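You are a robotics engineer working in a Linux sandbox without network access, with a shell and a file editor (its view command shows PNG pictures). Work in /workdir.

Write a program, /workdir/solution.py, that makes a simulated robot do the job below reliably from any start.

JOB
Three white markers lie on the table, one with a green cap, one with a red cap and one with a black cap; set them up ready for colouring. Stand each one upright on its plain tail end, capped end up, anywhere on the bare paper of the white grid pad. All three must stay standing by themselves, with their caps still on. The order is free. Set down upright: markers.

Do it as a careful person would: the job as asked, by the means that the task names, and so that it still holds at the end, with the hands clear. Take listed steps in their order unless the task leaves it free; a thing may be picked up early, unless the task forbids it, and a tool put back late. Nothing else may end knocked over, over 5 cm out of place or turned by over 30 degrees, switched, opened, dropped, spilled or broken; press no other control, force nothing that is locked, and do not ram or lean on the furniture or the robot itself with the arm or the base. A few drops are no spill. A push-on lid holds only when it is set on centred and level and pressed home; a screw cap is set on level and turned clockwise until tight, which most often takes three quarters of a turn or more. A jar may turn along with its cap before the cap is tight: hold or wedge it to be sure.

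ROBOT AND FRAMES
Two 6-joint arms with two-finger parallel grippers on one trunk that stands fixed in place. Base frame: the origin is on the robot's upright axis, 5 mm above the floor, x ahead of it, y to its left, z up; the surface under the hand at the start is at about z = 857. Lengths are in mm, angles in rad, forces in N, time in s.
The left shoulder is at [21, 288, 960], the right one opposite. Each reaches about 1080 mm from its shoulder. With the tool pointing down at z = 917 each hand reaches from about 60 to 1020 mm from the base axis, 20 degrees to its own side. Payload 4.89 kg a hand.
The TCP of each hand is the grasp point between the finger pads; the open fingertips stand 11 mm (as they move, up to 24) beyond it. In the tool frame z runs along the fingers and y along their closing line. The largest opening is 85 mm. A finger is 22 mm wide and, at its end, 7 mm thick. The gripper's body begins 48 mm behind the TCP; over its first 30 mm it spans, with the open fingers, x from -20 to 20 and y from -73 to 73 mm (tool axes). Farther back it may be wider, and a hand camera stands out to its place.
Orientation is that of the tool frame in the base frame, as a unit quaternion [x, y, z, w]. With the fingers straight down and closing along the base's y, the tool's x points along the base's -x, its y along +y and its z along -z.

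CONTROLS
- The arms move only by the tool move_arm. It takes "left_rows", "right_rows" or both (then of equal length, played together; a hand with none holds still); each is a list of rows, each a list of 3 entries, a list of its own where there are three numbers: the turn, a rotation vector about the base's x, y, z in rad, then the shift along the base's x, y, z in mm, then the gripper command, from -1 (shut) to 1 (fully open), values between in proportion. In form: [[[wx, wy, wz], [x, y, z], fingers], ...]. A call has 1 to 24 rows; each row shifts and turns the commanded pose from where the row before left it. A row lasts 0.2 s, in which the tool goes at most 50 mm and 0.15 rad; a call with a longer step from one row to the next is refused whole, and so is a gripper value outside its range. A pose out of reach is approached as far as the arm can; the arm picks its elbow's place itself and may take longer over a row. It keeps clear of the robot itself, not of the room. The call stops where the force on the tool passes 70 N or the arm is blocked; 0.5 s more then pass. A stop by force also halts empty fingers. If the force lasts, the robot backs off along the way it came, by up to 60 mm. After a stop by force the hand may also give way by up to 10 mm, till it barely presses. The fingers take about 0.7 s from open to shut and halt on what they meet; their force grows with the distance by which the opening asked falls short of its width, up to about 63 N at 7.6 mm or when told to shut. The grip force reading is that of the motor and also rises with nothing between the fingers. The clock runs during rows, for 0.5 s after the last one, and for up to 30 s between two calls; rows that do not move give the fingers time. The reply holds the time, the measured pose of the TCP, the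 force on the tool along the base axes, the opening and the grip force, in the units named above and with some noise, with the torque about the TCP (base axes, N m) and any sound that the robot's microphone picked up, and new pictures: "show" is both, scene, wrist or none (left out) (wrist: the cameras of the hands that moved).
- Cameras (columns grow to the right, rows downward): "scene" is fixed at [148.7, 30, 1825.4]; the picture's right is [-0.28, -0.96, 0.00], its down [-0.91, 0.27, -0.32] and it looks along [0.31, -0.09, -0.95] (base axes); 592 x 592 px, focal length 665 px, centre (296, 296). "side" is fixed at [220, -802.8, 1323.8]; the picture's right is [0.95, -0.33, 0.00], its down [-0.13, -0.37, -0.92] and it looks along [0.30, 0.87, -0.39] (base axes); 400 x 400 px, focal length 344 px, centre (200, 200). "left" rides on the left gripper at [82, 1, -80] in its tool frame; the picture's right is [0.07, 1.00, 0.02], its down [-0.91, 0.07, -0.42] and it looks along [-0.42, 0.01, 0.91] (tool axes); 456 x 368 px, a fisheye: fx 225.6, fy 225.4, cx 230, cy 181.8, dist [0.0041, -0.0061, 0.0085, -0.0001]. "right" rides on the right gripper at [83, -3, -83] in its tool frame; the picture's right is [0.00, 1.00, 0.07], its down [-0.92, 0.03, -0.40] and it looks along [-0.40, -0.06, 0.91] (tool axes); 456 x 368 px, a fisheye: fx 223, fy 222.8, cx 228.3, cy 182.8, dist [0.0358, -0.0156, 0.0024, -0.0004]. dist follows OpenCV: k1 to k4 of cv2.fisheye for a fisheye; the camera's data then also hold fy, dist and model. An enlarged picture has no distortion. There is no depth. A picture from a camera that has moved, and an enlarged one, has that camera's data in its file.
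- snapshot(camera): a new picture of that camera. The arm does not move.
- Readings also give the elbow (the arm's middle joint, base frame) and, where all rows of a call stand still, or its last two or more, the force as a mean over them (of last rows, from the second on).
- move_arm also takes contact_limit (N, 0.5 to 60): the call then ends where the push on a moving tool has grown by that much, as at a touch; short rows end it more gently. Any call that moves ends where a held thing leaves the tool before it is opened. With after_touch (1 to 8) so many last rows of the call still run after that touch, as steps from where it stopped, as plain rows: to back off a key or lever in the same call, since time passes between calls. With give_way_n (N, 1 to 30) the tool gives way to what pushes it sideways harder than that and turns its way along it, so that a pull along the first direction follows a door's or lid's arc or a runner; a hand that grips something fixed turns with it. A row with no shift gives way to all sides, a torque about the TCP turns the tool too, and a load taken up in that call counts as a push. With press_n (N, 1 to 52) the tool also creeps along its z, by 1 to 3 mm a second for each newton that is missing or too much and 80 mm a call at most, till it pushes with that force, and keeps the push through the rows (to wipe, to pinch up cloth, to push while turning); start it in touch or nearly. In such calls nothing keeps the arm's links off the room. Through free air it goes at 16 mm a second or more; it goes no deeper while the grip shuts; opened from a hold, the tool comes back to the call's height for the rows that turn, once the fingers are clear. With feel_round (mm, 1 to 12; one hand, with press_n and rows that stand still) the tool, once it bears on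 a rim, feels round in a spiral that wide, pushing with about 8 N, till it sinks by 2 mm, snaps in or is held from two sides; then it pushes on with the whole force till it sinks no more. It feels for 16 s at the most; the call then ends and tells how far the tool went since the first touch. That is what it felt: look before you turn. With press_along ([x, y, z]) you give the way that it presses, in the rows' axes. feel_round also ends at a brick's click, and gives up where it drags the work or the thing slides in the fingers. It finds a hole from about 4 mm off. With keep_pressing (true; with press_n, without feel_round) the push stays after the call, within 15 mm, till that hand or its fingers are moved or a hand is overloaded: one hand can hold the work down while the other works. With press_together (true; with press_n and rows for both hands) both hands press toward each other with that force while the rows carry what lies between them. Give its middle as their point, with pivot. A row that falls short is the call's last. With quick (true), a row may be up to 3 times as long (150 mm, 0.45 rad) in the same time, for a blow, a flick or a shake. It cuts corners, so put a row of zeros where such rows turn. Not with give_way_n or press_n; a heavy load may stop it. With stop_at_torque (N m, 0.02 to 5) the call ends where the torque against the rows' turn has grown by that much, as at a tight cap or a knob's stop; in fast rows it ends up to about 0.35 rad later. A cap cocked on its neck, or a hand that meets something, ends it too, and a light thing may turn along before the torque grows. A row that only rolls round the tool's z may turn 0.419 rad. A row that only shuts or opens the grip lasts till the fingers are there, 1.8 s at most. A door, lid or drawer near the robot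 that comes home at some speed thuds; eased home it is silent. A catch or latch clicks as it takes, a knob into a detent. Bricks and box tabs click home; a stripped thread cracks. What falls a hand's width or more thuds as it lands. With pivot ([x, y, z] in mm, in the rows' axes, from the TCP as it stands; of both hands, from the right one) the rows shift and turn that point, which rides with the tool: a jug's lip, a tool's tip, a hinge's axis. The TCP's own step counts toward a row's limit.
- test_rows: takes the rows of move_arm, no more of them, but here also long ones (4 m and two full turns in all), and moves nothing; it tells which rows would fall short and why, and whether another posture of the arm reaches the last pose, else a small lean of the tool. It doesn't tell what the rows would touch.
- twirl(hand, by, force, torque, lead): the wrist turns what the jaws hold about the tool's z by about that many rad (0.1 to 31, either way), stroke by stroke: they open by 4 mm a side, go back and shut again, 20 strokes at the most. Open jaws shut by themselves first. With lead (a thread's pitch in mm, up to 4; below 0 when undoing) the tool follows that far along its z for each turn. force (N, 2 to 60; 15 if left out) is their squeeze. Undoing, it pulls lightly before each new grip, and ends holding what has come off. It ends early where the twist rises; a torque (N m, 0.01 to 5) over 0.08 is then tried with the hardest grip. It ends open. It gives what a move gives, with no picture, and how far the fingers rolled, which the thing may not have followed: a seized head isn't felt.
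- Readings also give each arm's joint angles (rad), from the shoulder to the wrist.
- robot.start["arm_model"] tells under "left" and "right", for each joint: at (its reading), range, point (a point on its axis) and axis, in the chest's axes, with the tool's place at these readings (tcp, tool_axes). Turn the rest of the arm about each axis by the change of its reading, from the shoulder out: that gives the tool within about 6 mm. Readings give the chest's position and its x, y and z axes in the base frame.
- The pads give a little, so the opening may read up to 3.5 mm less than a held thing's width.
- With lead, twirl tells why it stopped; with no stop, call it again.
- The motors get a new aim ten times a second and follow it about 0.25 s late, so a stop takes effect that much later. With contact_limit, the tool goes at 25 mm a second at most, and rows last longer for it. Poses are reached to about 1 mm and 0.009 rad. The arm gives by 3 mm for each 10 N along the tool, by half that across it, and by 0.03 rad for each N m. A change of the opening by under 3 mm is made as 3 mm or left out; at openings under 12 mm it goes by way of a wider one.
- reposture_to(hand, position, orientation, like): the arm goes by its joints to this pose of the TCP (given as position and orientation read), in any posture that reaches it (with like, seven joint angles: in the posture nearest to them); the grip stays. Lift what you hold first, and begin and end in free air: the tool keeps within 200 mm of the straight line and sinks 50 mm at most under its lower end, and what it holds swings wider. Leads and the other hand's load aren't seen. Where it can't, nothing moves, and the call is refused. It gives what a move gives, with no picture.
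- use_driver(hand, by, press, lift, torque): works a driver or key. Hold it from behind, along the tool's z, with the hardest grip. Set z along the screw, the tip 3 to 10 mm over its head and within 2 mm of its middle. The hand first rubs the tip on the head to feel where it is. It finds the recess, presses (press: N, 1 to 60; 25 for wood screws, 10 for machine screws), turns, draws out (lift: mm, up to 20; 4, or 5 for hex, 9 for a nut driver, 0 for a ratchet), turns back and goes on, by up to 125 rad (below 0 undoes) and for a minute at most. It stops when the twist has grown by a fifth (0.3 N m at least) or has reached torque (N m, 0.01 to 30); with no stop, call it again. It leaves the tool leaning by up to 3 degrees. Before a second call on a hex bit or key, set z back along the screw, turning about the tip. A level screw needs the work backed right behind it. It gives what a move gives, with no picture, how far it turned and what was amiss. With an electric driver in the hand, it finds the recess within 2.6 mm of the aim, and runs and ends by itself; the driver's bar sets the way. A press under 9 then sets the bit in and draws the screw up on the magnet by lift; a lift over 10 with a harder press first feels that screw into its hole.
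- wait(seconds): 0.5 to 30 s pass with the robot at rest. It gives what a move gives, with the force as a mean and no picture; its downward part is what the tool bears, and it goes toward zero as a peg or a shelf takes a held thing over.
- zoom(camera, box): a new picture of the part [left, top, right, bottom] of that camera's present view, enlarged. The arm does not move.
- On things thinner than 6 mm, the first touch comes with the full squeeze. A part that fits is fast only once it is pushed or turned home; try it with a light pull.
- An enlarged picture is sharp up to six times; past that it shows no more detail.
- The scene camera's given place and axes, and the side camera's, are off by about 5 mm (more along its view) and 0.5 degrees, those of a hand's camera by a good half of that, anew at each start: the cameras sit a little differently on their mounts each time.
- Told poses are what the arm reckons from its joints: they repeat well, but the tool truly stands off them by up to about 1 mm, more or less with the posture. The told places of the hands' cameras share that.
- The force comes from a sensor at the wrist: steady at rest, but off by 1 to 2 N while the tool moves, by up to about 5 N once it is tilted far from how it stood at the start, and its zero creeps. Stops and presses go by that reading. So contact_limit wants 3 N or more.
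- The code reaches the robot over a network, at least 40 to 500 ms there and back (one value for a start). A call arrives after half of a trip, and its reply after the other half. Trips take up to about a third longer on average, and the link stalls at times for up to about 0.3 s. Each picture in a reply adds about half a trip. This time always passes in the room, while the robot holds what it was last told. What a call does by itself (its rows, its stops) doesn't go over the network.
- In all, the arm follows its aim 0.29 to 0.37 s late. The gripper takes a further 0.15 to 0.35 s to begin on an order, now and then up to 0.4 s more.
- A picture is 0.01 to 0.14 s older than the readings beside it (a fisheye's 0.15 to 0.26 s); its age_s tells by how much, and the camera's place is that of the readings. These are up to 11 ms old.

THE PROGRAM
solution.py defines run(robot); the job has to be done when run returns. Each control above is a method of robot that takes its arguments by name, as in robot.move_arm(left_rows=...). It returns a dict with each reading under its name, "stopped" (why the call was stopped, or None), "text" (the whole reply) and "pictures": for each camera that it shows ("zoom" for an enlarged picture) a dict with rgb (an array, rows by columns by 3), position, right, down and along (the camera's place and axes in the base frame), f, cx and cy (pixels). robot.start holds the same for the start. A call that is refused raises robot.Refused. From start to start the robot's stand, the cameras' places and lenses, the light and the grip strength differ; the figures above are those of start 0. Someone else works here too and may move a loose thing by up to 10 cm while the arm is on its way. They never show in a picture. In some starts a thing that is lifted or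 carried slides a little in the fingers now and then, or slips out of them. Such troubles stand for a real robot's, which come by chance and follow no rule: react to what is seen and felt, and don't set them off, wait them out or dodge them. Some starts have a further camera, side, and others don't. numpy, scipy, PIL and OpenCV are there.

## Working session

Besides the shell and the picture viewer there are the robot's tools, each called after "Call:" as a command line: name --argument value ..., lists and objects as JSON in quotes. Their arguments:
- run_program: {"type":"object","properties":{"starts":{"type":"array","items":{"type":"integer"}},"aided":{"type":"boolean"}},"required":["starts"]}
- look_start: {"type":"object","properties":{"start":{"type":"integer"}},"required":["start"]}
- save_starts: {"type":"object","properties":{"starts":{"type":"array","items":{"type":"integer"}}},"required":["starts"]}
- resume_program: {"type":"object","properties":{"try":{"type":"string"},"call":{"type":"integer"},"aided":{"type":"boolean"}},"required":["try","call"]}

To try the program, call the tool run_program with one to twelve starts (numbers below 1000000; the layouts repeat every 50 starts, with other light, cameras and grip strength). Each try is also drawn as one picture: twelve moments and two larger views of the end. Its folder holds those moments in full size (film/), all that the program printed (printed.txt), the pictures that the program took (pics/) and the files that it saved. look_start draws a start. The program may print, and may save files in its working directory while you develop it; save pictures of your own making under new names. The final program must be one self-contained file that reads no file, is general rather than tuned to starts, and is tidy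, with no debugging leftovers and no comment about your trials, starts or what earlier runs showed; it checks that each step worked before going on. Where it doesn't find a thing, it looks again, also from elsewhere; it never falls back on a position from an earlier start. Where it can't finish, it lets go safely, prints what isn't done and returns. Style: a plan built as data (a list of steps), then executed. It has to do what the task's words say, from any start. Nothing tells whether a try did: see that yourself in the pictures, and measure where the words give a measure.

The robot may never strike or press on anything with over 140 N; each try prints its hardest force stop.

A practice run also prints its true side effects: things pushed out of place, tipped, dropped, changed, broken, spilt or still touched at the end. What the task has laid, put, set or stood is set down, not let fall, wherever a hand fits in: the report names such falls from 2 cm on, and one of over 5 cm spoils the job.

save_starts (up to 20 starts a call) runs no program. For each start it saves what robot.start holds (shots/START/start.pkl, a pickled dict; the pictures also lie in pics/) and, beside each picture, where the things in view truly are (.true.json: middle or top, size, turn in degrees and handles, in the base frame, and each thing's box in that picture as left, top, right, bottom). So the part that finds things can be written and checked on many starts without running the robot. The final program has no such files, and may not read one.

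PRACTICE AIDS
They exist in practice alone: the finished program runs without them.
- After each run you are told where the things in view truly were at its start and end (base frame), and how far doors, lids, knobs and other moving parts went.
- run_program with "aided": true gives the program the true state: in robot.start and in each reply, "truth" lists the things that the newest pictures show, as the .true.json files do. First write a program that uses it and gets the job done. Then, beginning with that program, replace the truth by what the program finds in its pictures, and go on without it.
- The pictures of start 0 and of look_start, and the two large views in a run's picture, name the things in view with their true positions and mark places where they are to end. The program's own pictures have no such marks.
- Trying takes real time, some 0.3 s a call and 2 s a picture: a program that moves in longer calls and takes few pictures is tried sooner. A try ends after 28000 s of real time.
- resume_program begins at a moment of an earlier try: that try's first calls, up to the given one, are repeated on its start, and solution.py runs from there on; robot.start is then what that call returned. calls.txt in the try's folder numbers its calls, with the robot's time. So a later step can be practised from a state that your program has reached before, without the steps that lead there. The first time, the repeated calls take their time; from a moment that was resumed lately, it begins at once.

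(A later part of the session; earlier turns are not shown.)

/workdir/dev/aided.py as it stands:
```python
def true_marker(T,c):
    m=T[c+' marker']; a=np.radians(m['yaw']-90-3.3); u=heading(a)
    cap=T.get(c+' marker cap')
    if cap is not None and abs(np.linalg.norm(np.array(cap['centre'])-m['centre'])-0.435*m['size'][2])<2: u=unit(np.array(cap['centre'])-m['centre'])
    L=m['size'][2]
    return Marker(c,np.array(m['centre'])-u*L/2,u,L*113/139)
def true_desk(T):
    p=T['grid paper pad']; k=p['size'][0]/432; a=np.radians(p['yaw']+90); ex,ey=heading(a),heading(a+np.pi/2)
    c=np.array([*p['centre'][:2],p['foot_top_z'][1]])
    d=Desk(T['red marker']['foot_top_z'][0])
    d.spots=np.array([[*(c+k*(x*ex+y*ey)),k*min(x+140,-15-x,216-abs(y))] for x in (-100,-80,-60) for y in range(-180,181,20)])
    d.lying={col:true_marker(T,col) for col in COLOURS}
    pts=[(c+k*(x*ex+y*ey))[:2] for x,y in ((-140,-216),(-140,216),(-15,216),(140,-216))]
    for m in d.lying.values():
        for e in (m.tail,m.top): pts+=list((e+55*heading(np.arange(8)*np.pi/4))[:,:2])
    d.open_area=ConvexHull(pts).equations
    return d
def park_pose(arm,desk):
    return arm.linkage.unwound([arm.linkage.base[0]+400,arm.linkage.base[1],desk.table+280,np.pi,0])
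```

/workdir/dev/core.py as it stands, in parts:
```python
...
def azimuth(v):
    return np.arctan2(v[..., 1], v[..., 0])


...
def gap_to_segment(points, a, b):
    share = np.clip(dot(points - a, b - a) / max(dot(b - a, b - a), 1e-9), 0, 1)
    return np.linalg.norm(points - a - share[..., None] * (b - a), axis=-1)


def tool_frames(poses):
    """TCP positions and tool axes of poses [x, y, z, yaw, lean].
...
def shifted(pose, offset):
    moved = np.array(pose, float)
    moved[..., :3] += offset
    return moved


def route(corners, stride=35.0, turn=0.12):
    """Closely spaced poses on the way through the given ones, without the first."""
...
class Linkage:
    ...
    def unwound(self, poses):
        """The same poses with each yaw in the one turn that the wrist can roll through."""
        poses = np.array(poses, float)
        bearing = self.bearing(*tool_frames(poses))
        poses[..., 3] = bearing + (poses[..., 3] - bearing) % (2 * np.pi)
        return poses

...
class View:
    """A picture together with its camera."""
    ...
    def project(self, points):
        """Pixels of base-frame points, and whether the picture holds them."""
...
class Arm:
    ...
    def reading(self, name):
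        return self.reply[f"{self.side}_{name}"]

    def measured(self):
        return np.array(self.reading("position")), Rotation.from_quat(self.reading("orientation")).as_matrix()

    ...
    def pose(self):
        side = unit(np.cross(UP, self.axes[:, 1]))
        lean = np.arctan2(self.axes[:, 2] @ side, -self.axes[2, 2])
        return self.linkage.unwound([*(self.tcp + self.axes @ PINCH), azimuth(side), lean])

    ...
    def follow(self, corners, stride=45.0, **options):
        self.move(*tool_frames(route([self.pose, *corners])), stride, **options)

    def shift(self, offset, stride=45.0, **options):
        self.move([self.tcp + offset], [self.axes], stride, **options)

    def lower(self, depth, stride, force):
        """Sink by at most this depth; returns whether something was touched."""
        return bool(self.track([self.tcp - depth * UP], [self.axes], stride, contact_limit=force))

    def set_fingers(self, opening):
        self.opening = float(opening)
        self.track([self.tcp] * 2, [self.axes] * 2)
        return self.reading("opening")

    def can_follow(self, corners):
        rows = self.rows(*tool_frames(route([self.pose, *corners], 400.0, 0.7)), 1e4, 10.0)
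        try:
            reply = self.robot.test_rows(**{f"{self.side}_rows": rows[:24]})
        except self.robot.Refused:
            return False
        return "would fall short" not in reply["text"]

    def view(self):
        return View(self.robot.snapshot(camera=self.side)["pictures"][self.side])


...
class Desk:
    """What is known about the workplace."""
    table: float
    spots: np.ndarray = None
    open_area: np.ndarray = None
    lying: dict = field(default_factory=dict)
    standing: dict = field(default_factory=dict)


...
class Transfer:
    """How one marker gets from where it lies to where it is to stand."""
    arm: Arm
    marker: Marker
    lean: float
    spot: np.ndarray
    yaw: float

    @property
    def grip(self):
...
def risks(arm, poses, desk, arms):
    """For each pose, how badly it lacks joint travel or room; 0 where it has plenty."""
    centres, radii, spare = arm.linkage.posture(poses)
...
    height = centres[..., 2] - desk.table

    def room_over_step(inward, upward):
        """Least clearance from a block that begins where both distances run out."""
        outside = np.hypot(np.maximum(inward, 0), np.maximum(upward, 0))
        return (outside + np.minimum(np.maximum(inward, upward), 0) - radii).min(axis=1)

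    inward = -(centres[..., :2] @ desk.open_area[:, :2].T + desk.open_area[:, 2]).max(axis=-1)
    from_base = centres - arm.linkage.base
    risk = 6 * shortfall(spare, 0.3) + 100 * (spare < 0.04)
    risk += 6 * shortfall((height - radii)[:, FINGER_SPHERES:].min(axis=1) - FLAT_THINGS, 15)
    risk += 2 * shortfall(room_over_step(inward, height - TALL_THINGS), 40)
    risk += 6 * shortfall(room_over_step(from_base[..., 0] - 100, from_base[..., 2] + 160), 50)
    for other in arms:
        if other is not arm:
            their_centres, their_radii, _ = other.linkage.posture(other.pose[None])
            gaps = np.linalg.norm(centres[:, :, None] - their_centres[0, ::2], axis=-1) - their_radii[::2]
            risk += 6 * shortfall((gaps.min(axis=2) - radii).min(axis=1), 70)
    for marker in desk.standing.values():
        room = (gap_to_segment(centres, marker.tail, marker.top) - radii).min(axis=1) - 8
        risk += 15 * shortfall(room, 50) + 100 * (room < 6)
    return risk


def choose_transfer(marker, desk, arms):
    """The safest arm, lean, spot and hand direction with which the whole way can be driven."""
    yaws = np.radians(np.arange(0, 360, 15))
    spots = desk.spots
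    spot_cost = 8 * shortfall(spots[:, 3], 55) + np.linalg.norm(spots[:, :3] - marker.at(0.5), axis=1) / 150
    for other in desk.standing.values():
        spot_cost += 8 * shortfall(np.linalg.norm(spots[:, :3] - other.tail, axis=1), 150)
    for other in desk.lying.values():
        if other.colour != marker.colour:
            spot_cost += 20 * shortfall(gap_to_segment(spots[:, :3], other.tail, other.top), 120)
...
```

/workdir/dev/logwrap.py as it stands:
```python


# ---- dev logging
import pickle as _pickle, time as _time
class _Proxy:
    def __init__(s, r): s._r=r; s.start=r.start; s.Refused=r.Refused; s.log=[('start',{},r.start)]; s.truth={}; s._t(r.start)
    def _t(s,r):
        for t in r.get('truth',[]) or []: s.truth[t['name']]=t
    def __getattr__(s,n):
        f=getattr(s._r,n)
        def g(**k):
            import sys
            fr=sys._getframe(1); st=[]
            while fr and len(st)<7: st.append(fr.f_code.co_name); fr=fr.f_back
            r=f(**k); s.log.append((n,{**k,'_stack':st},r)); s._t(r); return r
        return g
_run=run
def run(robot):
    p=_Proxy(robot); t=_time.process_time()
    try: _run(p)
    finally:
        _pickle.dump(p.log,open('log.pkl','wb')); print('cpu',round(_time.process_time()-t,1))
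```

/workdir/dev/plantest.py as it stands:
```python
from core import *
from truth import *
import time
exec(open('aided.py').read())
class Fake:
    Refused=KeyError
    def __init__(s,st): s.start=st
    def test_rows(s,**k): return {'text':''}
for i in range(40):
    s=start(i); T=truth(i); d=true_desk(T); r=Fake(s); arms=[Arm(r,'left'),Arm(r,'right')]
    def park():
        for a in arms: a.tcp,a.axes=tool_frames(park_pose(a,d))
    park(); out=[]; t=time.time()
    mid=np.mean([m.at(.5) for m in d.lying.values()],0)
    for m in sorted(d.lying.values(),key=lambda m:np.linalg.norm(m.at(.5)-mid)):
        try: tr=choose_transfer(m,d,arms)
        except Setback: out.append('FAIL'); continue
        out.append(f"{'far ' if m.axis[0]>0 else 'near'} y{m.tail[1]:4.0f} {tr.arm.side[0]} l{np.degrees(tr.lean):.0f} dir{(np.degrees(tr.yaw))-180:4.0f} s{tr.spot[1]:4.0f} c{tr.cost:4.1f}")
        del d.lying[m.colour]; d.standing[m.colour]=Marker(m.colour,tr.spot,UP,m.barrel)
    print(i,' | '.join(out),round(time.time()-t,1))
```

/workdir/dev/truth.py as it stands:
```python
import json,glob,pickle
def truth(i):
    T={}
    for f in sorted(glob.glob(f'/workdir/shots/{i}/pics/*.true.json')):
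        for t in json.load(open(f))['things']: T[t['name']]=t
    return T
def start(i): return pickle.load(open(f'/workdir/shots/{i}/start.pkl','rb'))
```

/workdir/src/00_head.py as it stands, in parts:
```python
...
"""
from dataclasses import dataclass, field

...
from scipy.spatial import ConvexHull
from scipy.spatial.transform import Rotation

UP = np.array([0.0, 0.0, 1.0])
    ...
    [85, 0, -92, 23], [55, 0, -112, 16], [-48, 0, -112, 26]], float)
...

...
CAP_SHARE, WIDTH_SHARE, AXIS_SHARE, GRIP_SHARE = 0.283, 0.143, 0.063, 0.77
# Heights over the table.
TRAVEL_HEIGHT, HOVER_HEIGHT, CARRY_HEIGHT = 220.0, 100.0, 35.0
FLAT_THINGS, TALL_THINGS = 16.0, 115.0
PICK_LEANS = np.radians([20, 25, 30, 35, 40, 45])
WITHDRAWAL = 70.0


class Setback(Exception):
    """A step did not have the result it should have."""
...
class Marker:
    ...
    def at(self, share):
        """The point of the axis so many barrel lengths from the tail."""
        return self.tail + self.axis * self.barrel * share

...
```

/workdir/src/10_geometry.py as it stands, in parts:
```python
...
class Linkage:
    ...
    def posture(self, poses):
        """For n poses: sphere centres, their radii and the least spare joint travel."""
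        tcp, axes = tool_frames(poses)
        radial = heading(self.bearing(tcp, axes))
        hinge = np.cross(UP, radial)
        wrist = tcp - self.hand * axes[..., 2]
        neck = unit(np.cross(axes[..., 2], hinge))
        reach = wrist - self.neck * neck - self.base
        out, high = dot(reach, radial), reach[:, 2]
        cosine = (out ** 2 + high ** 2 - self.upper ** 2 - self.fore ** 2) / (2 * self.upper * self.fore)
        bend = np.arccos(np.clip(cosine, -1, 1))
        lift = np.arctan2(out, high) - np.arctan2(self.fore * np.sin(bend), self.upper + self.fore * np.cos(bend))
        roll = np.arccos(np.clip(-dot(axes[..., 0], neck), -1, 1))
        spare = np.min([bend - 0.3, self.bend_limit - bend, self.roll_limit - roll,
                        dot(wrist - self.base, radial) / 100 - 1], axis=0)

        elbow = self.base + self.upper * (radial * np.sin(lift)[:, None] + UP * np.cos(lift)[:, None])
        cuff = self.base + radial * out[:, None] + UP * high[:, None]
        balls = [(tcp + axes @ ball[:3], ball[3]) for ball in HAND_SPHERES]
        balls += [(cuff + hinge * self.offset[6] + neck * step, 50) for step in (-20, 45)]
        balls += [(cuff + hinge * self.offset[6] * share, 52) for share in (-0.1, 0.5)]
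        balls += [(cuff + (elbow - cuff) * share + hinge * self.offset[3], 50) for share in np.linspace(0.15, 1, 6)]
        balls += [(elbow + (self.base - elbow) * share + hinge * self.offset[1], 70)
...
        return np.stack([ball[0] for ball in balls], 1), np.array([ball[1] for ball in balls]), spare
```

```bash
cd /workdir && python3 - <<'E'
import re
p='src/50_plan.py'; s=open(p).read()
s=s.replace("""    centres, radii, spare = arm.linkage.posture(poses)
    height""","""    centres, radii, spare = arm.linkage.posture(poses)
    centres, radii = centres[:, :-UPPER_ARM_SPHERES], radii[:-UPPER_ARM_SPHERES]
    height""")
open(p,'w').write(s)
p='src/00_head.py'; s=open(p).read()
s=s.replace("FINGER_SPHERES = 4","FINGER_SPHERES, UPPER_ARM_SPHERES = 4, 6")
open(p,'w').write(s)
p='src/10_geometry.py'; s=open(p).read()
s=s.replace("""        balls += [(elbow + (self.base - elbow) * share + hinge * self.offset[1], 70) for share in np.linspace(0, 1, 6)]
""","""        balls += [(elbow + (self.base - elbow) * share + hinge * self.offset[1], 70)
                  for share in np.linspace(0, 1, UPPER_ARM_SPHERES)]
""")
open(p,'w').write(s)
E
cat src/*.py > dev/core.py; cd dev; python3 plantest.py
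```

```text
0 near y -33 r l20 dir 120 s   8 c 7.2 | far  y  95 l l45 dir -15 s-138 c 6.9 | near y-178 r l35 dir   0 s 113 c17.7 2.5
1 far  y -59 r l30 dir 105 s   8 c 1.8 | far  y  64 l l35 dir  45 s 155 c 9.1 | far  y-195 r l30 dir -45 s-181 c 8.3 2.3
2 near y   0 r l25 dir 120 s  10 c 6.4 | near y 129 r l30 dir  45 s 202 c11.4 | far  y-133 r l35 dir -45 s-158 c 8.4 2.4
3 far  y -32 r l30 dir -75 s -40 c 1.8 | far  y-149 l l35 dir -30 s-167 c 9.4 | far  y 165 l l30 dir  45 s 148 c 4.8 2.4
4 far  y -34 r l30 dir -75 s -72 c 1.4 | near y-182 r l30 dir -45 s   5 c15.3 | near y 112 l l30 dir  45 s 160 c15.5 2.5
5 far  y -32 r l35 dir -60 s -44 c 1.7 | far  y-162 r l35 dir -30 s  30 c10.9 | far  y  86 l l35 dir  45 s 157 c 7.5 2.3
6 near y  22 r l25 dir 135 s  79 c 8.6 | near y -61 l l25 dir-135 s -96 c14.4 | far  y 202 l l30 dir  60 s 251 c 3.6 2.4
7 far  y -17 r l30 dir -60 s -18 c 1.6 | far  y-175 r l40 dir -15 s-146 c 9.1 | far  y 138 l l35 dir  45 s 173 c 5.8 2.4
8 near y -13 r l25 dir 135 s  24 c 5.5 | far  y 163 l l40 dir  60 s 194 c 4.2 | near y-188 l l25 dir-135 s-149 c12.8 2.4
9 near y  13 r l25 dir 120 s  52 c 8.2 | far  y 172 l l30 dir  45 s -45 c 5.7 | near y-185 r l30 dir 165 s-123 c16.3 2.4
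10 far  y  -6 r l30 dir -60 s -22 c 1.5 | far  y 130 l l35 dir  60 s 184 c 5.1 | far  y-171 l l45 dir -15 s-135 c 9.4 2.3
11 far  y -10 r l30 dir -60 s  -8 c 1.6 | far  y-139 r l40 dir  30 s 139 c 9.4 | far  y 138 l l30 dir  15 s-111 c11.9 2.3
12 far  y  57 r l30 dir -60 s   9 c 1.4 | far  y 192 l l40 dir  60 s 198 c 2.8 | far  y-101 r l40 dir -30 s-123 c10.5 2.3
13 far  y -20 r l30 dir -75 s -55 c 1.7 | far  y 126 l l35 dir  60 s 159 c 2.0 | far  y-151 r l35 dir -45 s-205 c 9.8 2.3
14 far  y   6 l l30 dir  75 s  80 c 1.5 | far  y 103 l l30 dir  45 s   7 c 7.5 | far  y-135 r l40 dir -30 s-124 c11.0 2.3
15 near y  28 r l25 dir 135 s  77 c 5.6 | far  y -80 l l40 dir -30 s -77 c 8.9 | near y 187 r l30 dir  45 s 231 c15.4 2.4
16 far  y  70 l l30 dir  60 s  87 c 2.1 | far  y 162 l l30 dir  45 s  -7 c 5.7 | far  y-113 r l45 dir   0 s-100 c11.2 2.4
17 near y  -2 r l20 dir 120 s  55 c 5.9 | near y-178 l l30 dir-120 s-156 c10.0 | far  y 182 l l30 dir  45 s 205 c 5.8 2.5
18 far  y -37 r l30 dir -60 s -13 c 1.6 | far  y-127 r l40 dir  30 s 130 c 9.8 | far  y 105 l l30 dir  15 s-114 c12.0 2.3
19 far  y -70 r l30 dir  90 s -48 c 1.7 | far  y  89 l l35 dir  45 s 103 c 3.3 | far  y-219 r l30 dir -45 s-219 c 8.8 2.3
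20 near y  12 r l20 dir 120 s 100 c 6.2 | far  y-109 r l30 dir -45 s-116 c 8.5 | near y 169 r l30 dir  45 s 251 c11.2 2.4
21 far  y -16 r l30 dir -75 s -47 c 1.6 | far  y-131 r l30 dir -30 s  78 c 9.6 | far  y 179 r l30 dir  15 s 184 c10.9 2.4
22 far  y -40 l l35 dir -90 s -51 c 1.7 | far  y-175 r l40 dir -30 s  62 c 9.2 | far  y 152 l l35 dir  45 s 192 c11.5 2.3
23 far  y  18 l l30 dir-105 s -43 c 1.7 | far  y 154 l l30 dir  45 s 150 c 6.6 | far  y-137 r l40 dir -30 s-170 c10.2 2.4
24 far  y  14 l l30 dir  60 s  36 c 1.7 | far  y 181 l l35 dir  45 s 184 c 2.9 | far  y-150 r l30 dir -45 s-133 c 5.3 2.3
25 near y  46 l l25 dir-105 s -84 c 8.8 | far  y 161 l l30 dir  75 s 174 c 1.8 | near y-141 r l25 dir -45 s   8 c19.0 2.4
26 far  y   1 r l30 dir -75 s -44 c 1.6 | far  y 163 l l35 dir  60 s 165 c 2.6 | far  y-134 r l35 dir -30 s  32 c 9.6 2.4
27 far  y  26 l l30 dir -90 s   7 c 1.7 | near y 138 r l30 dir  60 s 221 c10.1 | near y-187 r l30 dir -45 s-144 c11.1 2.4
28 far  y   4 r l30 dir -60 s   2 c 1.8 | far  y-182 l l35 dir -30 s-146 c 3.7 | far  y 179 l l35 dir  45 s 172 c 3.4 2.3
29 far  y  -3 l l30 dir  60 s  37 c 1.7 | near y 107 r l30 dir  45 s 182 c13.3 | near y-146 r l30 dir -60 s-168 c10.6 2.4
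30 far  y  56 l l30 dir-105 s -37 c 1.7 | far  y 176 l l30 dir  45 s 155 c 3.0 | far  y-125 r l40 dir -30 s-164 c10.2 2.3
31 far  y   2 r l30 dir -75 s -48 c 1.5 | near y 135 r l25 dir 135 s 144 c13.1 | near y-158 r l30 dir 165 s-124 c20.2 2.4
32 far  y -30 r l30 dir -75 s -49 c 1.5 | far  y-134 r l30 dir -30 s  46 c10.0 | far  y 133 l l30 dir  45 s 178 c 7.0 2.3
33 near y  28 r l25 dir 120 s  21 c 4.4 | near y 128 r l30 dir  45 s 210 c11.9 | far  y-125 r l35 dir -45 s-145 c 8.4 2.4
34 far  y -64 r l30 dir -60 s -27 c 1.7 | far  y-161 r l40 dir -15 s-155 c 9.3 | far  y 133 l l30 dir  45 s 143 c 6.6 2.3
35 near y -20 r l25 dir 120 s -30 c 7.3 | far  y 127 l l35 dir  45 s 138 c 2.6 | near y-198 r l30 dir -60 s-214 c11.0 2.4
36 far  y -12 r l30 dir -75 s -25 c 1.7 | far  y-141 r l30 dir -45 s-170 c 6.2 | far  y 186 l l30 dir  45 s 163 c 4.4 2.3
37 far  y -48 r l30 dir 105 s  44 c 1.7 | far  y-193 r l30 dir -45 s-166 c 8.1 | far  y 144 l l35 dir  45 s 168 c 4.7 2.3
38 far  y -13 l l30 dir  60 s  35 c 1.5 | far  y-124 r l35 dir -30 s-112 c 8.7 | far  y 129 l l35 dir  45 s 202 c 4.0 2.2
39 far  y  33 r l30 dir -45 s  29 c 1.5 | far  y-105 l l35 dir -30 s-101 c 8.9 | far  y 168 l l35 dir  45 s 201 c 6.4 2.3
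```

```bash
cd /workdir && cat > src/50_plan.py <<'E'
# ---------------------------------------------------------------- planning

@dataclass
class Desk:
    """What is known about the workplace."""
    table: float
    spots: np.ndarray = None
    open_area: np.ndarray = None
    lying: dict = field(default_factory=dict)
    standing: dict = field(default_factory=dict)


@dataclass
class Transfer:
    """How one marker gets from where it lies to where it is to stand."""
    arm: Arm
    marker: Marker
    lean: float
    spot: np.ndarray
    yaw: float
    carry: float = CARRY_HEIGHTS[0]

    @property
    def grip(self):
        return grip_pose(self.arm, self.marker, self.lean)

    @property
    def place(self):
        return place_poses(self.arm, self.marker, self.lean, self.spot[None], [self.yaw])[0]

    def way_in(self, desk):
        return overhead_way(self.arm, shifted(self.grip, HOVER_HEIGHT * UP), desk)

    def way_over(self):
        """Up, upright and across to the spot, with the tail at one height all the way."""
        grip, place = shifted(self.grip, self.carry * UP), shifted(self.place, self.carry * UP)
        corners = []
        for share in np.linspace(0, 1, 4):
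            corner = shifted(grip, (place[2] - grip[2]) * np.sin(share * np.pi / 2) * UP)
            corner[3:] += share * (place[3:] - grip[3:])
            corners.append(corner)
        return [*corners, place]

    def way_out(self, desk):
        back = withdrawn(self.place)
        return [back, raised(back, desk)]

    def whole_way(self, desk):
        return [*self.way_in(desk), self.grip, *self.way_over(), self.place, *self.way_out(desk)]

    def swept(self):
        """Points through which the carried marker passes."""
        poses = route(self.way_over())
        tailward = tool_frames(poses)[1] @ [np.cos(self.lean), 0, np.sin(self.lean)]
        reaches = self.marker.barrel * (GRIP_SHARE - np.linspace(0, 1 + CAP_SHARE, 8))
        return poses[:, :3] + reaches[:, None, None] * tailward


def grip_pose(arm, marker, lean):
    return arm.linkage.unwound([*marker.at(GRIP_SHARE), azimuth(-marker.axis), lean])


def place_poses(arm, marker, lean, spots, yaws):
    pinch = spots[:, :3] + GRIP_SHARE * marker.barrel * UP
    return arm.linkage.unwound([[*point, yaw, lean - np.pi / 2] for point in pinch for yaw in yaws])


def withdrawn(poses):
    return shifted(poses, -WITHDRAWAL * tool_frames(poses)[1][..., 2])


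def raised(pose, desk):
    return shifted(pose, max(desk.table + TRAVEL_HEIGHT - pose[2], 0) * UP)


def overhead_way(arm, goal, desk):
    return [raised(arm.pose, desk), raised(goal, desk), goal]


def shortfall(have, want):
    return np.maximum(1 - have / want, 0) ** 2


def room_to_standing(points, desk):
    gaps = [gap_to_segment(points, marker.tail, marker.top) - 8 for marker in desk.standing.values()]
    return np.min([*gaps, np.full(points.shape[:-1], 1e3)], axis=0)


def clearances(arm, poses, desk, arms):
    """For each kind of obstacle, how much room the arm has at each pose."""
    centres, radii, spare = arm.linkage.posture(poses)
    centres, radii = centres[:, :-UPPER_ARM_SPHERES], radii[:-UPPER_ARM_SPHERES]
    height, from_base = centres[..., 2] - desk.table, centres - arm.linkage.base
    inward = -(centres[..., :2] @ desk.open_area[:, :2].T + desk.open_area[:, 2]).max(axis=-1)
    other = next(other for other in arms if other is not arm)
    their_centres, their_radii, _ = other.linkage.posture(other.pose[None])

    def off_block(beside, above):
        return np.hypot(np.maximum(beside, 0), np.maximum(above, 0)) + np.minimum(np.maximum(beside, above), 0)

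    gaps = {
        "table": np.where(np.arange(len(radii)) < FINGER_SPHERES, 1e3, height - FLAT_THINGS),
        "clutter": off_block(inward, height - TALL_THINGS),
        "trunk": off_block(from_base[..., 0] - 100, from_base[..., 2] + 160),
        "other arm": (cdist(centres.reshape(-1, 3), their_centres[0]) - their_radii).min(1).reshape(height.shape),
        "standing": room_to_standing(centres, desk),
    }
    return {"joints": spare, **{kind: (gap - radii).min(axis=1) for kind, gap in gaps.items()}}


def risk(rooms):
    """How badly these clearances fall short; 0 where there is plenty of room."""
    total = 0.0
    for kind, room in rooms.items():
        least, wanted, weight = ROOM[kind]
        total = total + weight * shortfall(room, wanted) + FORBIDDEN * (room < least)
    return total


def choose_transfer(marker, desk, arms):
    """The safest arm, lean, spot and hand direction with which the whole way can be driven."""
    yaws = np.radians(np.arange(0, 360, 15))
    spots = desk.spots
    spot_cost = 8 * shortfall(spots[:, 3], 55) + np.linalg.norm(spots[:, :3] - marker.at(0.5), axis=1) / 80
    for other in desk.standing.values():
        spot_cost += 8 * shortfall(np.linalg.norm(spots[:, :3] - other.tail, axis=1), 170)
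    for other in desk.lying.values():
        if other.colour != marker.colour:
            spot_cost += 20 * shortfall(gap_to_segment(spots[:, :3], other.tail, other.top), 120)
    best = np.argsort(spot_cost)[:30]
    spots, spot_cost = spots[best], spot_cost[best]

    options = []
    for arm in arms:
        for lean in PICK_LEANS:
            grip = grip_pose(arm, marker, lean)
            places = place_poses(arm, marker, lean, spots, yaws)
            effort = (np.repeat(spot_cost, len(yaws)) + 0.15 * np.abs(places[:, 3] - grip[3])
                      + ((lean - BEST_LEAN) / 0.25) ** 2)
            cost = effort + sum(risk(clearances(arm, poses, desk, arms)) for poses in (grip[None], places))
            for turn, yaw in enumerate(yaws):
                spot = np.argmin(cost[turn::len(yaws)])
                options.append((cost[spot * len(yaws) + turn], Transfer(arm, marker, lean, spots[spot, :3], yaw)))

    ranked = []
    for cost, low in sorted(options, key=lambda option: option[0])[:60]:
        for carry in CARRY_HEIGHTS:
            transfer = replace(low, carry=carry)
            on_way = risk(clearances(transfer.arm, route(transfer.whole_way(desk)), desk, arms)).max()
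            on_way += risk({"standing": room_to_standing(transfer.swept(), desk).min() - 8})
            ranked.append((cost + on_way + carry / 50, transfer))
    for cost, transfer in sorted(ranked, key=lambda option: option[0])[:60]:
        if cost < FORBIDDEN and transfer.arm.can_follow(transfer.whole_way(desk)):
            return transfer
    raise Setback("there is no safe way to stand it up")


E
python3 - <<'E'
p='src/00_head.py'; s=open(p).read()
s=s.replace("from dataclasses import dataclass, field","from dataclasses import dataclass, field, replace")
s=s.replace("from scipy.spatial.transform","from scipy.spatial.distance import cdist\nfrom scipy.spatial.transform")
s=s.replace("TRAVEL_HEIGHT, HOVER_HEIGHT, CARRY_HEIGHT = 220.0, 100.0, 35.0","TRAVEL_HEIGHT, HOVER_HEIGHT = 220.0, 100.0\nCARRY_HEIGHTS = (35.0, 185.0)")
s=s.replace("WITHDRAWAL = 70.0\n","""BEST_LEAN = np.radians(30)
WITHDRAWAL = 70.0

# Room to keep from each kind of obstacle: the least, the wanted, and how much it counts.
ROOM = {
    "joints": (0.04, 0.3, 6), "table": (-8, 15, 6), "clutter": (-np.inf, 30, 1),
    "trunk": (-20, 40, 6), "other arm": (0, 70, 6), "standing": (6, 40, 10),
}
FORBIDDEN = 1000.0
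""")
open(p,'w').write(s)
p='dev/aided.py'; s=open(p).read()
s=s.replace("    d.open_area=ConvexHull","    pts+=[[0,q[1]] for q in pts]\n    d.open_area=ConvexHull")
s+='''
def describe(tr,d,arms):
    m=tr.marker; cl={k:v.min() for k,v in clearances(tr.arm,route(tr.whole_way(d)),d,arms).items()}
    return f"{'far ' if m.axis[0]>0 else 'near'} y{m.tail[1]:4.0f} {tr.arm.side[0]} l{np.degrees(tr.lean):.0f} dir{(np.degrees(tr.yaw))-180:4.0f} s{tr.spot[1]:4.0f} {'HI' if tr.carry>50 else ''}"+' '.join(f'{k[:2]}{v:.2g}' for k,v in cl.items() if v<ROOM[k][1]*.7)
'''
open(p,'w').write(s)
p='dev/plantest.py'; s=open(p).read()
import re
s=re.sub(r'out.append\(f"\{\'far.*','out.append(describe(tr,d,arms).ljust(50))',s)
open(p,'w').write(s)
E
cat src/*.py > dev/core.py; cd dev; python3 plantest.py
```

```text
0 near y -33 r l30 dir 120 s -54                     | far  y  95 r l30 dir  15 s 113                     | near y-178 l l30 dir -30 s-200                     1.4
1 far  y -59 l l30 dir  15 s -13                     | far  y  64 r l30 dir  30 s 155                     | far  y-195 r l25 dir -45 s-181 cl-6.3              1.4
2 near y   0 r l30 dir 120 s -11                     | near y 129 r l30 dir  30 s 158 cl16                | far  y-133 l l30 dir -15 s-158 cl20                1.4
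3 far  y -32 l l30 dir   0 s -19                     | far  y-149 l l25 dir -30 s-166 cl-3.6              | far  y 165 r l30 dir  15 s 148 cl10                1.4
4 far  y -34 l l30 dir   0 s -33                     | near y-182 l l30 dir -30 s-168 cl1.9               | near y 112 r l25 dir  30 s 140 cl-4.4              1.4
5 far  y -32 r l30 dir -15 s -26                     | far  y-162 r l40 dir -15 s-136 cl0.81              | far  y  86 l l30 dir  45 s 140                     1.4
6 near y  22 l l30 dir -90 s  41                     | near y -61 l l35 dir -15 s -75 cl-8.9 tr27         | far  y 202 l l30 dir  45 s 214                     1.4
7 far  y -17 r l30 dir -15 s -18                     | far  y-175 r l30 dir -45 s-170 cl-9.7              | far  y 138 l l30 dir  45 s 173                     1.4
8 near y -13 r l30 dir 135 s   5                     | far  y 163 r l30 dir  30 s 176                     | near y-188 l l30 dir -30 s-129 cl7.4               1.5
9 near y  13 r l30 dir 120 s  13                     | far  y 172 l l30 dir  45 s 169                     | near y-185 l l35 dir -30 s-143 cl10 tr27           1.4
10 far  y  -6 r l30 dir -30 s  -3                     | far  y 130 l l30 dir  45 s 166                     | far  y-171 l l40 dir -15 s-116 cl-1.3              1.4
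11 far  y -10 r l30 dir -15 s  -8                     | far  y-139 l l30 dir -30 s-135 cl-10               | far  y 138 r l30 dir   0 s 160                     1.4
12 far  y  57 l l30 dir  30 s  47                     | far  y 192 l l35 dir  45 s 198                     | far  y-101 r l30 dir -45 s-104 cl-4                1.4
13 far  y -20 l l30 dir   0 s -13                     | far  y 126 r l30 dir  30 s 159                     | far  y-151 r l25 dir -45 s-184 cl1.5               1.4
14 far  y   6 l l30 dir  45 s  43                     | far  y 103 l l30 dir  45 s 190                     | far  y-135 r l35 dir -30 s-104 cl-12               1.4
15 near y  28 r l30 dir 135 s  58 cl12                | far  y -80 l l30 dir -15 s -77 cl-7.4              | near y 187 r l25 dir  30 s 231 cl17                1.4
16 far  y  70 l l30 dir  15 s  49 jo0.21              | far  y 162 l l35 dir  45 s 198 jo0.21 st27         | far  y-113 r l30 dir -45 s-100 cl-7.9              1.3
17 near y  -2 l l30 dir-105 s -29                     | near y-178 r l30 dir -45 s-175                     | far  y 182 r l30 dir -15 s 139                     1.4
18 far  y -37 l l30 dir   0 s -13                     | far  y-127 l l25 dir -15 s-136 cl-4.8              | far  y 105 r l30 dir  15 s 151                     1.3
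19 far  y -70 l l30 dir  15 s -70                     | far  y  89 r l30 dir  30 s 101                     | far  y-219 r l25 dir -45 s-240 cl5.4               1.3
20 near y  12 r l30 dir 135 s  13                     | far  y-109 l l25 dir -15 s-116 cl-5.8              | near y 169 r l30 dir  30 s 186 cl20                1.3
21 far  y -16 l l30 dir  15 s -27                     | far  y-131 l l30 dir -15 s-172 cl21                | far  y 179 r l30 dir  15 s 140 cl21                1.3
22 far  y -40 l l30 dir  15 s -13                     | far  y-175 l l30 dir -15 s-126 jo0.19 cl-9.1       | far  y 152 l l30 dir  45 s 155 cl-1.1              1.3
23 far  y  18 r l30 dir -15 s -21                     | far  y 154 l l30 dir  45 s 150 cl19                | far  y-137 r l25 dir -45 s-170 cl3.8               1.3
24 far  y  14 r l30 dir   0 s  15                     | far  y 181 r l30 dir  30 s 184                     | far  y-150 r l30 dir -45 s-154 cl13                1.3
25 near y  46 l l30 dir -90 s  45 cl-3.2 tr20         | far  y 161 l l30 dir  45 s 211                     | near y-141 l l25 dir-135 s-104 ta7.2 cl-16 tr26 st19 1.4
26 far  y   1 l l30 dir  30 s  -6                     | far  y 163 l l30 dir  45 s 165                     | far  y-134 r l35 dir -30 s-138 cl9.3               1.3
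27 far  y  26 l l30 dir   0 s  50                     | near y 138 r l30 dir  45 s 221                     | near y-187 r l30 dir -30 s-121 cl6.4               1.4
28 far  y   4 l l30 dir   0 s   2                     | far  y-182 l l30 dir -15 s-146 cl9.6               | far  y 179 r l30 dir  15 s 172                     1.3
29 far  y  -3 l l30 dir   0 s -24                     | near y 107 r l30 dir  30 s 140                     | near y-146 l l30 dir -30 s-168                     1.4
30 far  y  56 r l30 dir -30 s  27                     | far  y 176 l l30 dir  45 s 198                     | far  y-125 l l25 dir -15 s-144 cl6.2               1.3
31 far  y   2 l l35 dir  30 s   9                     | near y 135 l l30 dir  60 s 163 jo0.059 cl3.3 tr19 st18 | near y-158 l l35 dir -45 s-144 cl2.7 tr21          1.4
32 far  y -30 r l30 dir -45 s -30                     | far  y-134 l l35 dir -15 s-144 cl-9.3              | far  y 133 l l30 dir  45 s 141                     1.4
33 near y  28 r l30 dir 120 s  21                     | near y 128 r l25 dir  30 s 188 cl13                | far  y-125 l l25 dir -15 s-145 cl19                1.4
34 far  y -64 l l30 dir  15 s -27                     | far  y-161 r l30 dir -45 s-178 cl-10               | far  y 133 l l30 dir  45 s 165                     1.3
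35 near y -20 r l30 dir 120 s -30                     | far  y 127 r l30 dir  30 s 136                     | near y-198 l l30 dir -30 s-195                     1.5
36 far  y -12 l l30 dir   0 s -25                     | far  y-141 l l30 dir -15 s-151                     | far  y 186 r l30 dir  15 s 163 cl9                 1.4
37 far  y -48 l l30 dir  15 s   2                     | far  y-193 r l30 dir -45 s-166 cl-10               | far  y 144 r l30 dir  30 s 170                     1.4
38 far  y -13 l l30 dir  15 s  -7                     | far  y-124 l l25 dir -15 s-133 cl-5.5              | far  y 129 r l30 dir  15 s 160                     1.4
39 far  y  33 r l30 dir -15 s  29                     | far  y-105 l l30 dir -30 s-101 cl-9.7              | far  y 168 l l30 dir  45 s 201                     1.4
```

```bash
cd /workdir && cat > dev/aided_run.py <<'E'
def zoom_on(robot,camera,view,points,margin=6):
    px,_=view.project(points); H,W=view.rgb.shape[:2]
    lo=np.clip(px.min(0)-margin,0,[W-20,H-20]); hi=np.clip(px.max(0)+margin,lo+16,[W,H])
    return View(robot.zoom(camera=camera,box=[int(v) for v in (*lo,*hi)])["pictures"]["zoom"])
def inhand(robot,arm,c,tag):
    T=robot.truth; m=T[c+' marker']; p,R=arm.measured()
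    print(f"  {tag:8s} t={arm.reply['time']} tool",np.round(R.T@(np.array(m['centre'])-p),0),'tilt',m['tilt'],'z',m['foot_top_z'],'open',arm.reading('opening'),arm.reading('gripper_force'),arm.reply['stopped'] and arm.reply['stopped'][:70])
def run(robot):
    arms=[Arm(robot,'left'),Arm(robot,'right')]
    d=true_desk(robot.truth)
    def park(a): a.opening=PICK_OPENING; a.follow(overhead_way(a,park_pose(a,d),d))
    def survey():
        v=View(robot.snapshot(camera='scene')['pictures']['scene'])
        c=d.spots[:,:3].mean(0)
        zoom_on(robot,'scene',v,[c+[x,y,0] for x in(-330,150) for y in(-280,280)])
    for a in arms: park(a)
    survey()
    mid=np.mean([m.at(.5) for m in d.lying.values()],0)
    todo=[m.colour for m in sorted(d.lying.values(),key=lambda m:np.linalg.norm(m.at(.5)-mid))]
    n=0
    while todo and n<6:
        n+=1; c=todo[0]; m=d.lying[c]=true_marker(robot.truth,c)
        tr=choose_transfer(m,d,arms); arm=tr.arm; print(c,describe(tr,d,arms))
        try:
            arm.follow(tr.way_in(d)); arm.view()
            for k in range(3):
                m2=true_marker(robot.truth,c)
                if np.linalg.norm(m2.at(.5)-tr.marker.at(.5))>4:
                    print('  MOVED',k,m2.at(.5)-tr.marker.at(.5),np.degrees(azimuth(m2.axis)-azimuth(tr.marker.axis))); tr.marker=m2
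                    arm.follow([shifted(arm.pose,50*UP),shifted(tr.grip,HOVER_HEIGHT*UP)]); arm.view()
                elif k: break
                tr.marker=m2
                arm.follow([shifted(tr.grip,25*UP)]); arm.view()
            arm.shift(-17*UP)
            if not arm.lower(20,1.0,4): raise Setback('no table')
            print('  touch',round((arm.tcp+arm.axes@FINGER_CORNER)[2]-d.table,1))
            arm.shift(2*UP); v=arm.view(); inhand(robot,arm,c,'before')
            arm.set_fingers(0); inhand(robot,arm,c,'gripped')
            pts=[m2.at(s)+arm.axes[:,1]*y for s in(-.2,.8) for y in(-20,20)]
            zoom_on(robot,arm.side,v,pts)
            over=tr.way_over()
            arm.follow(over[:1],20); inhand(robot,arm,c,'lifted')
            arm.follow(over[1:-1],20); inhand(robot,arm,c,'turned')
            arm.follow(over[-1:],20); arm.view(); zoom_on(robot,arm.side,v,pts); inhand(robot,arm,c,'over')
            arm.shift(-(tr.carry-12)*UP,contact_limit=5); inhand(robot,arm,c,'low')
            arm.lower(25,0.8,3.5); inhand(robot,arm,c,'down'); zoom_on(robot,arm.side,v,pts)
            arm.set_fingers(22); arm.set_fingers(RELEASE_OPENING); inhand(robot,arm,c,'open')
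            out=tr.way_out(d); arm.follow(out[:1],20); arm.view(); inhand(robot,arm,c,'back')
            arm.follow(out[1:])
            if robot.truth[c+' marker']['tilt']<5:
                todo.pop(0); del d.lying[c]; d.standing[c]=Marker(c,tr.spot,UP,m.barrel)
        except Setback as e:
            print('  SETBACK',e); print(arm.reply['text']); inhand(robot,arm,c,'fail'); arm.view()
        park(arm); survey()
    print('RESULT',{c:(robot.truth[c+' marker']['tilt'],robot.truth[c+' marker']['centre']) for c in COLOURS})
E
cat src/*.py dev/aided.py dev/aided_run.py dev/logwrap.py > solution.py
```

```text
(no output)
```

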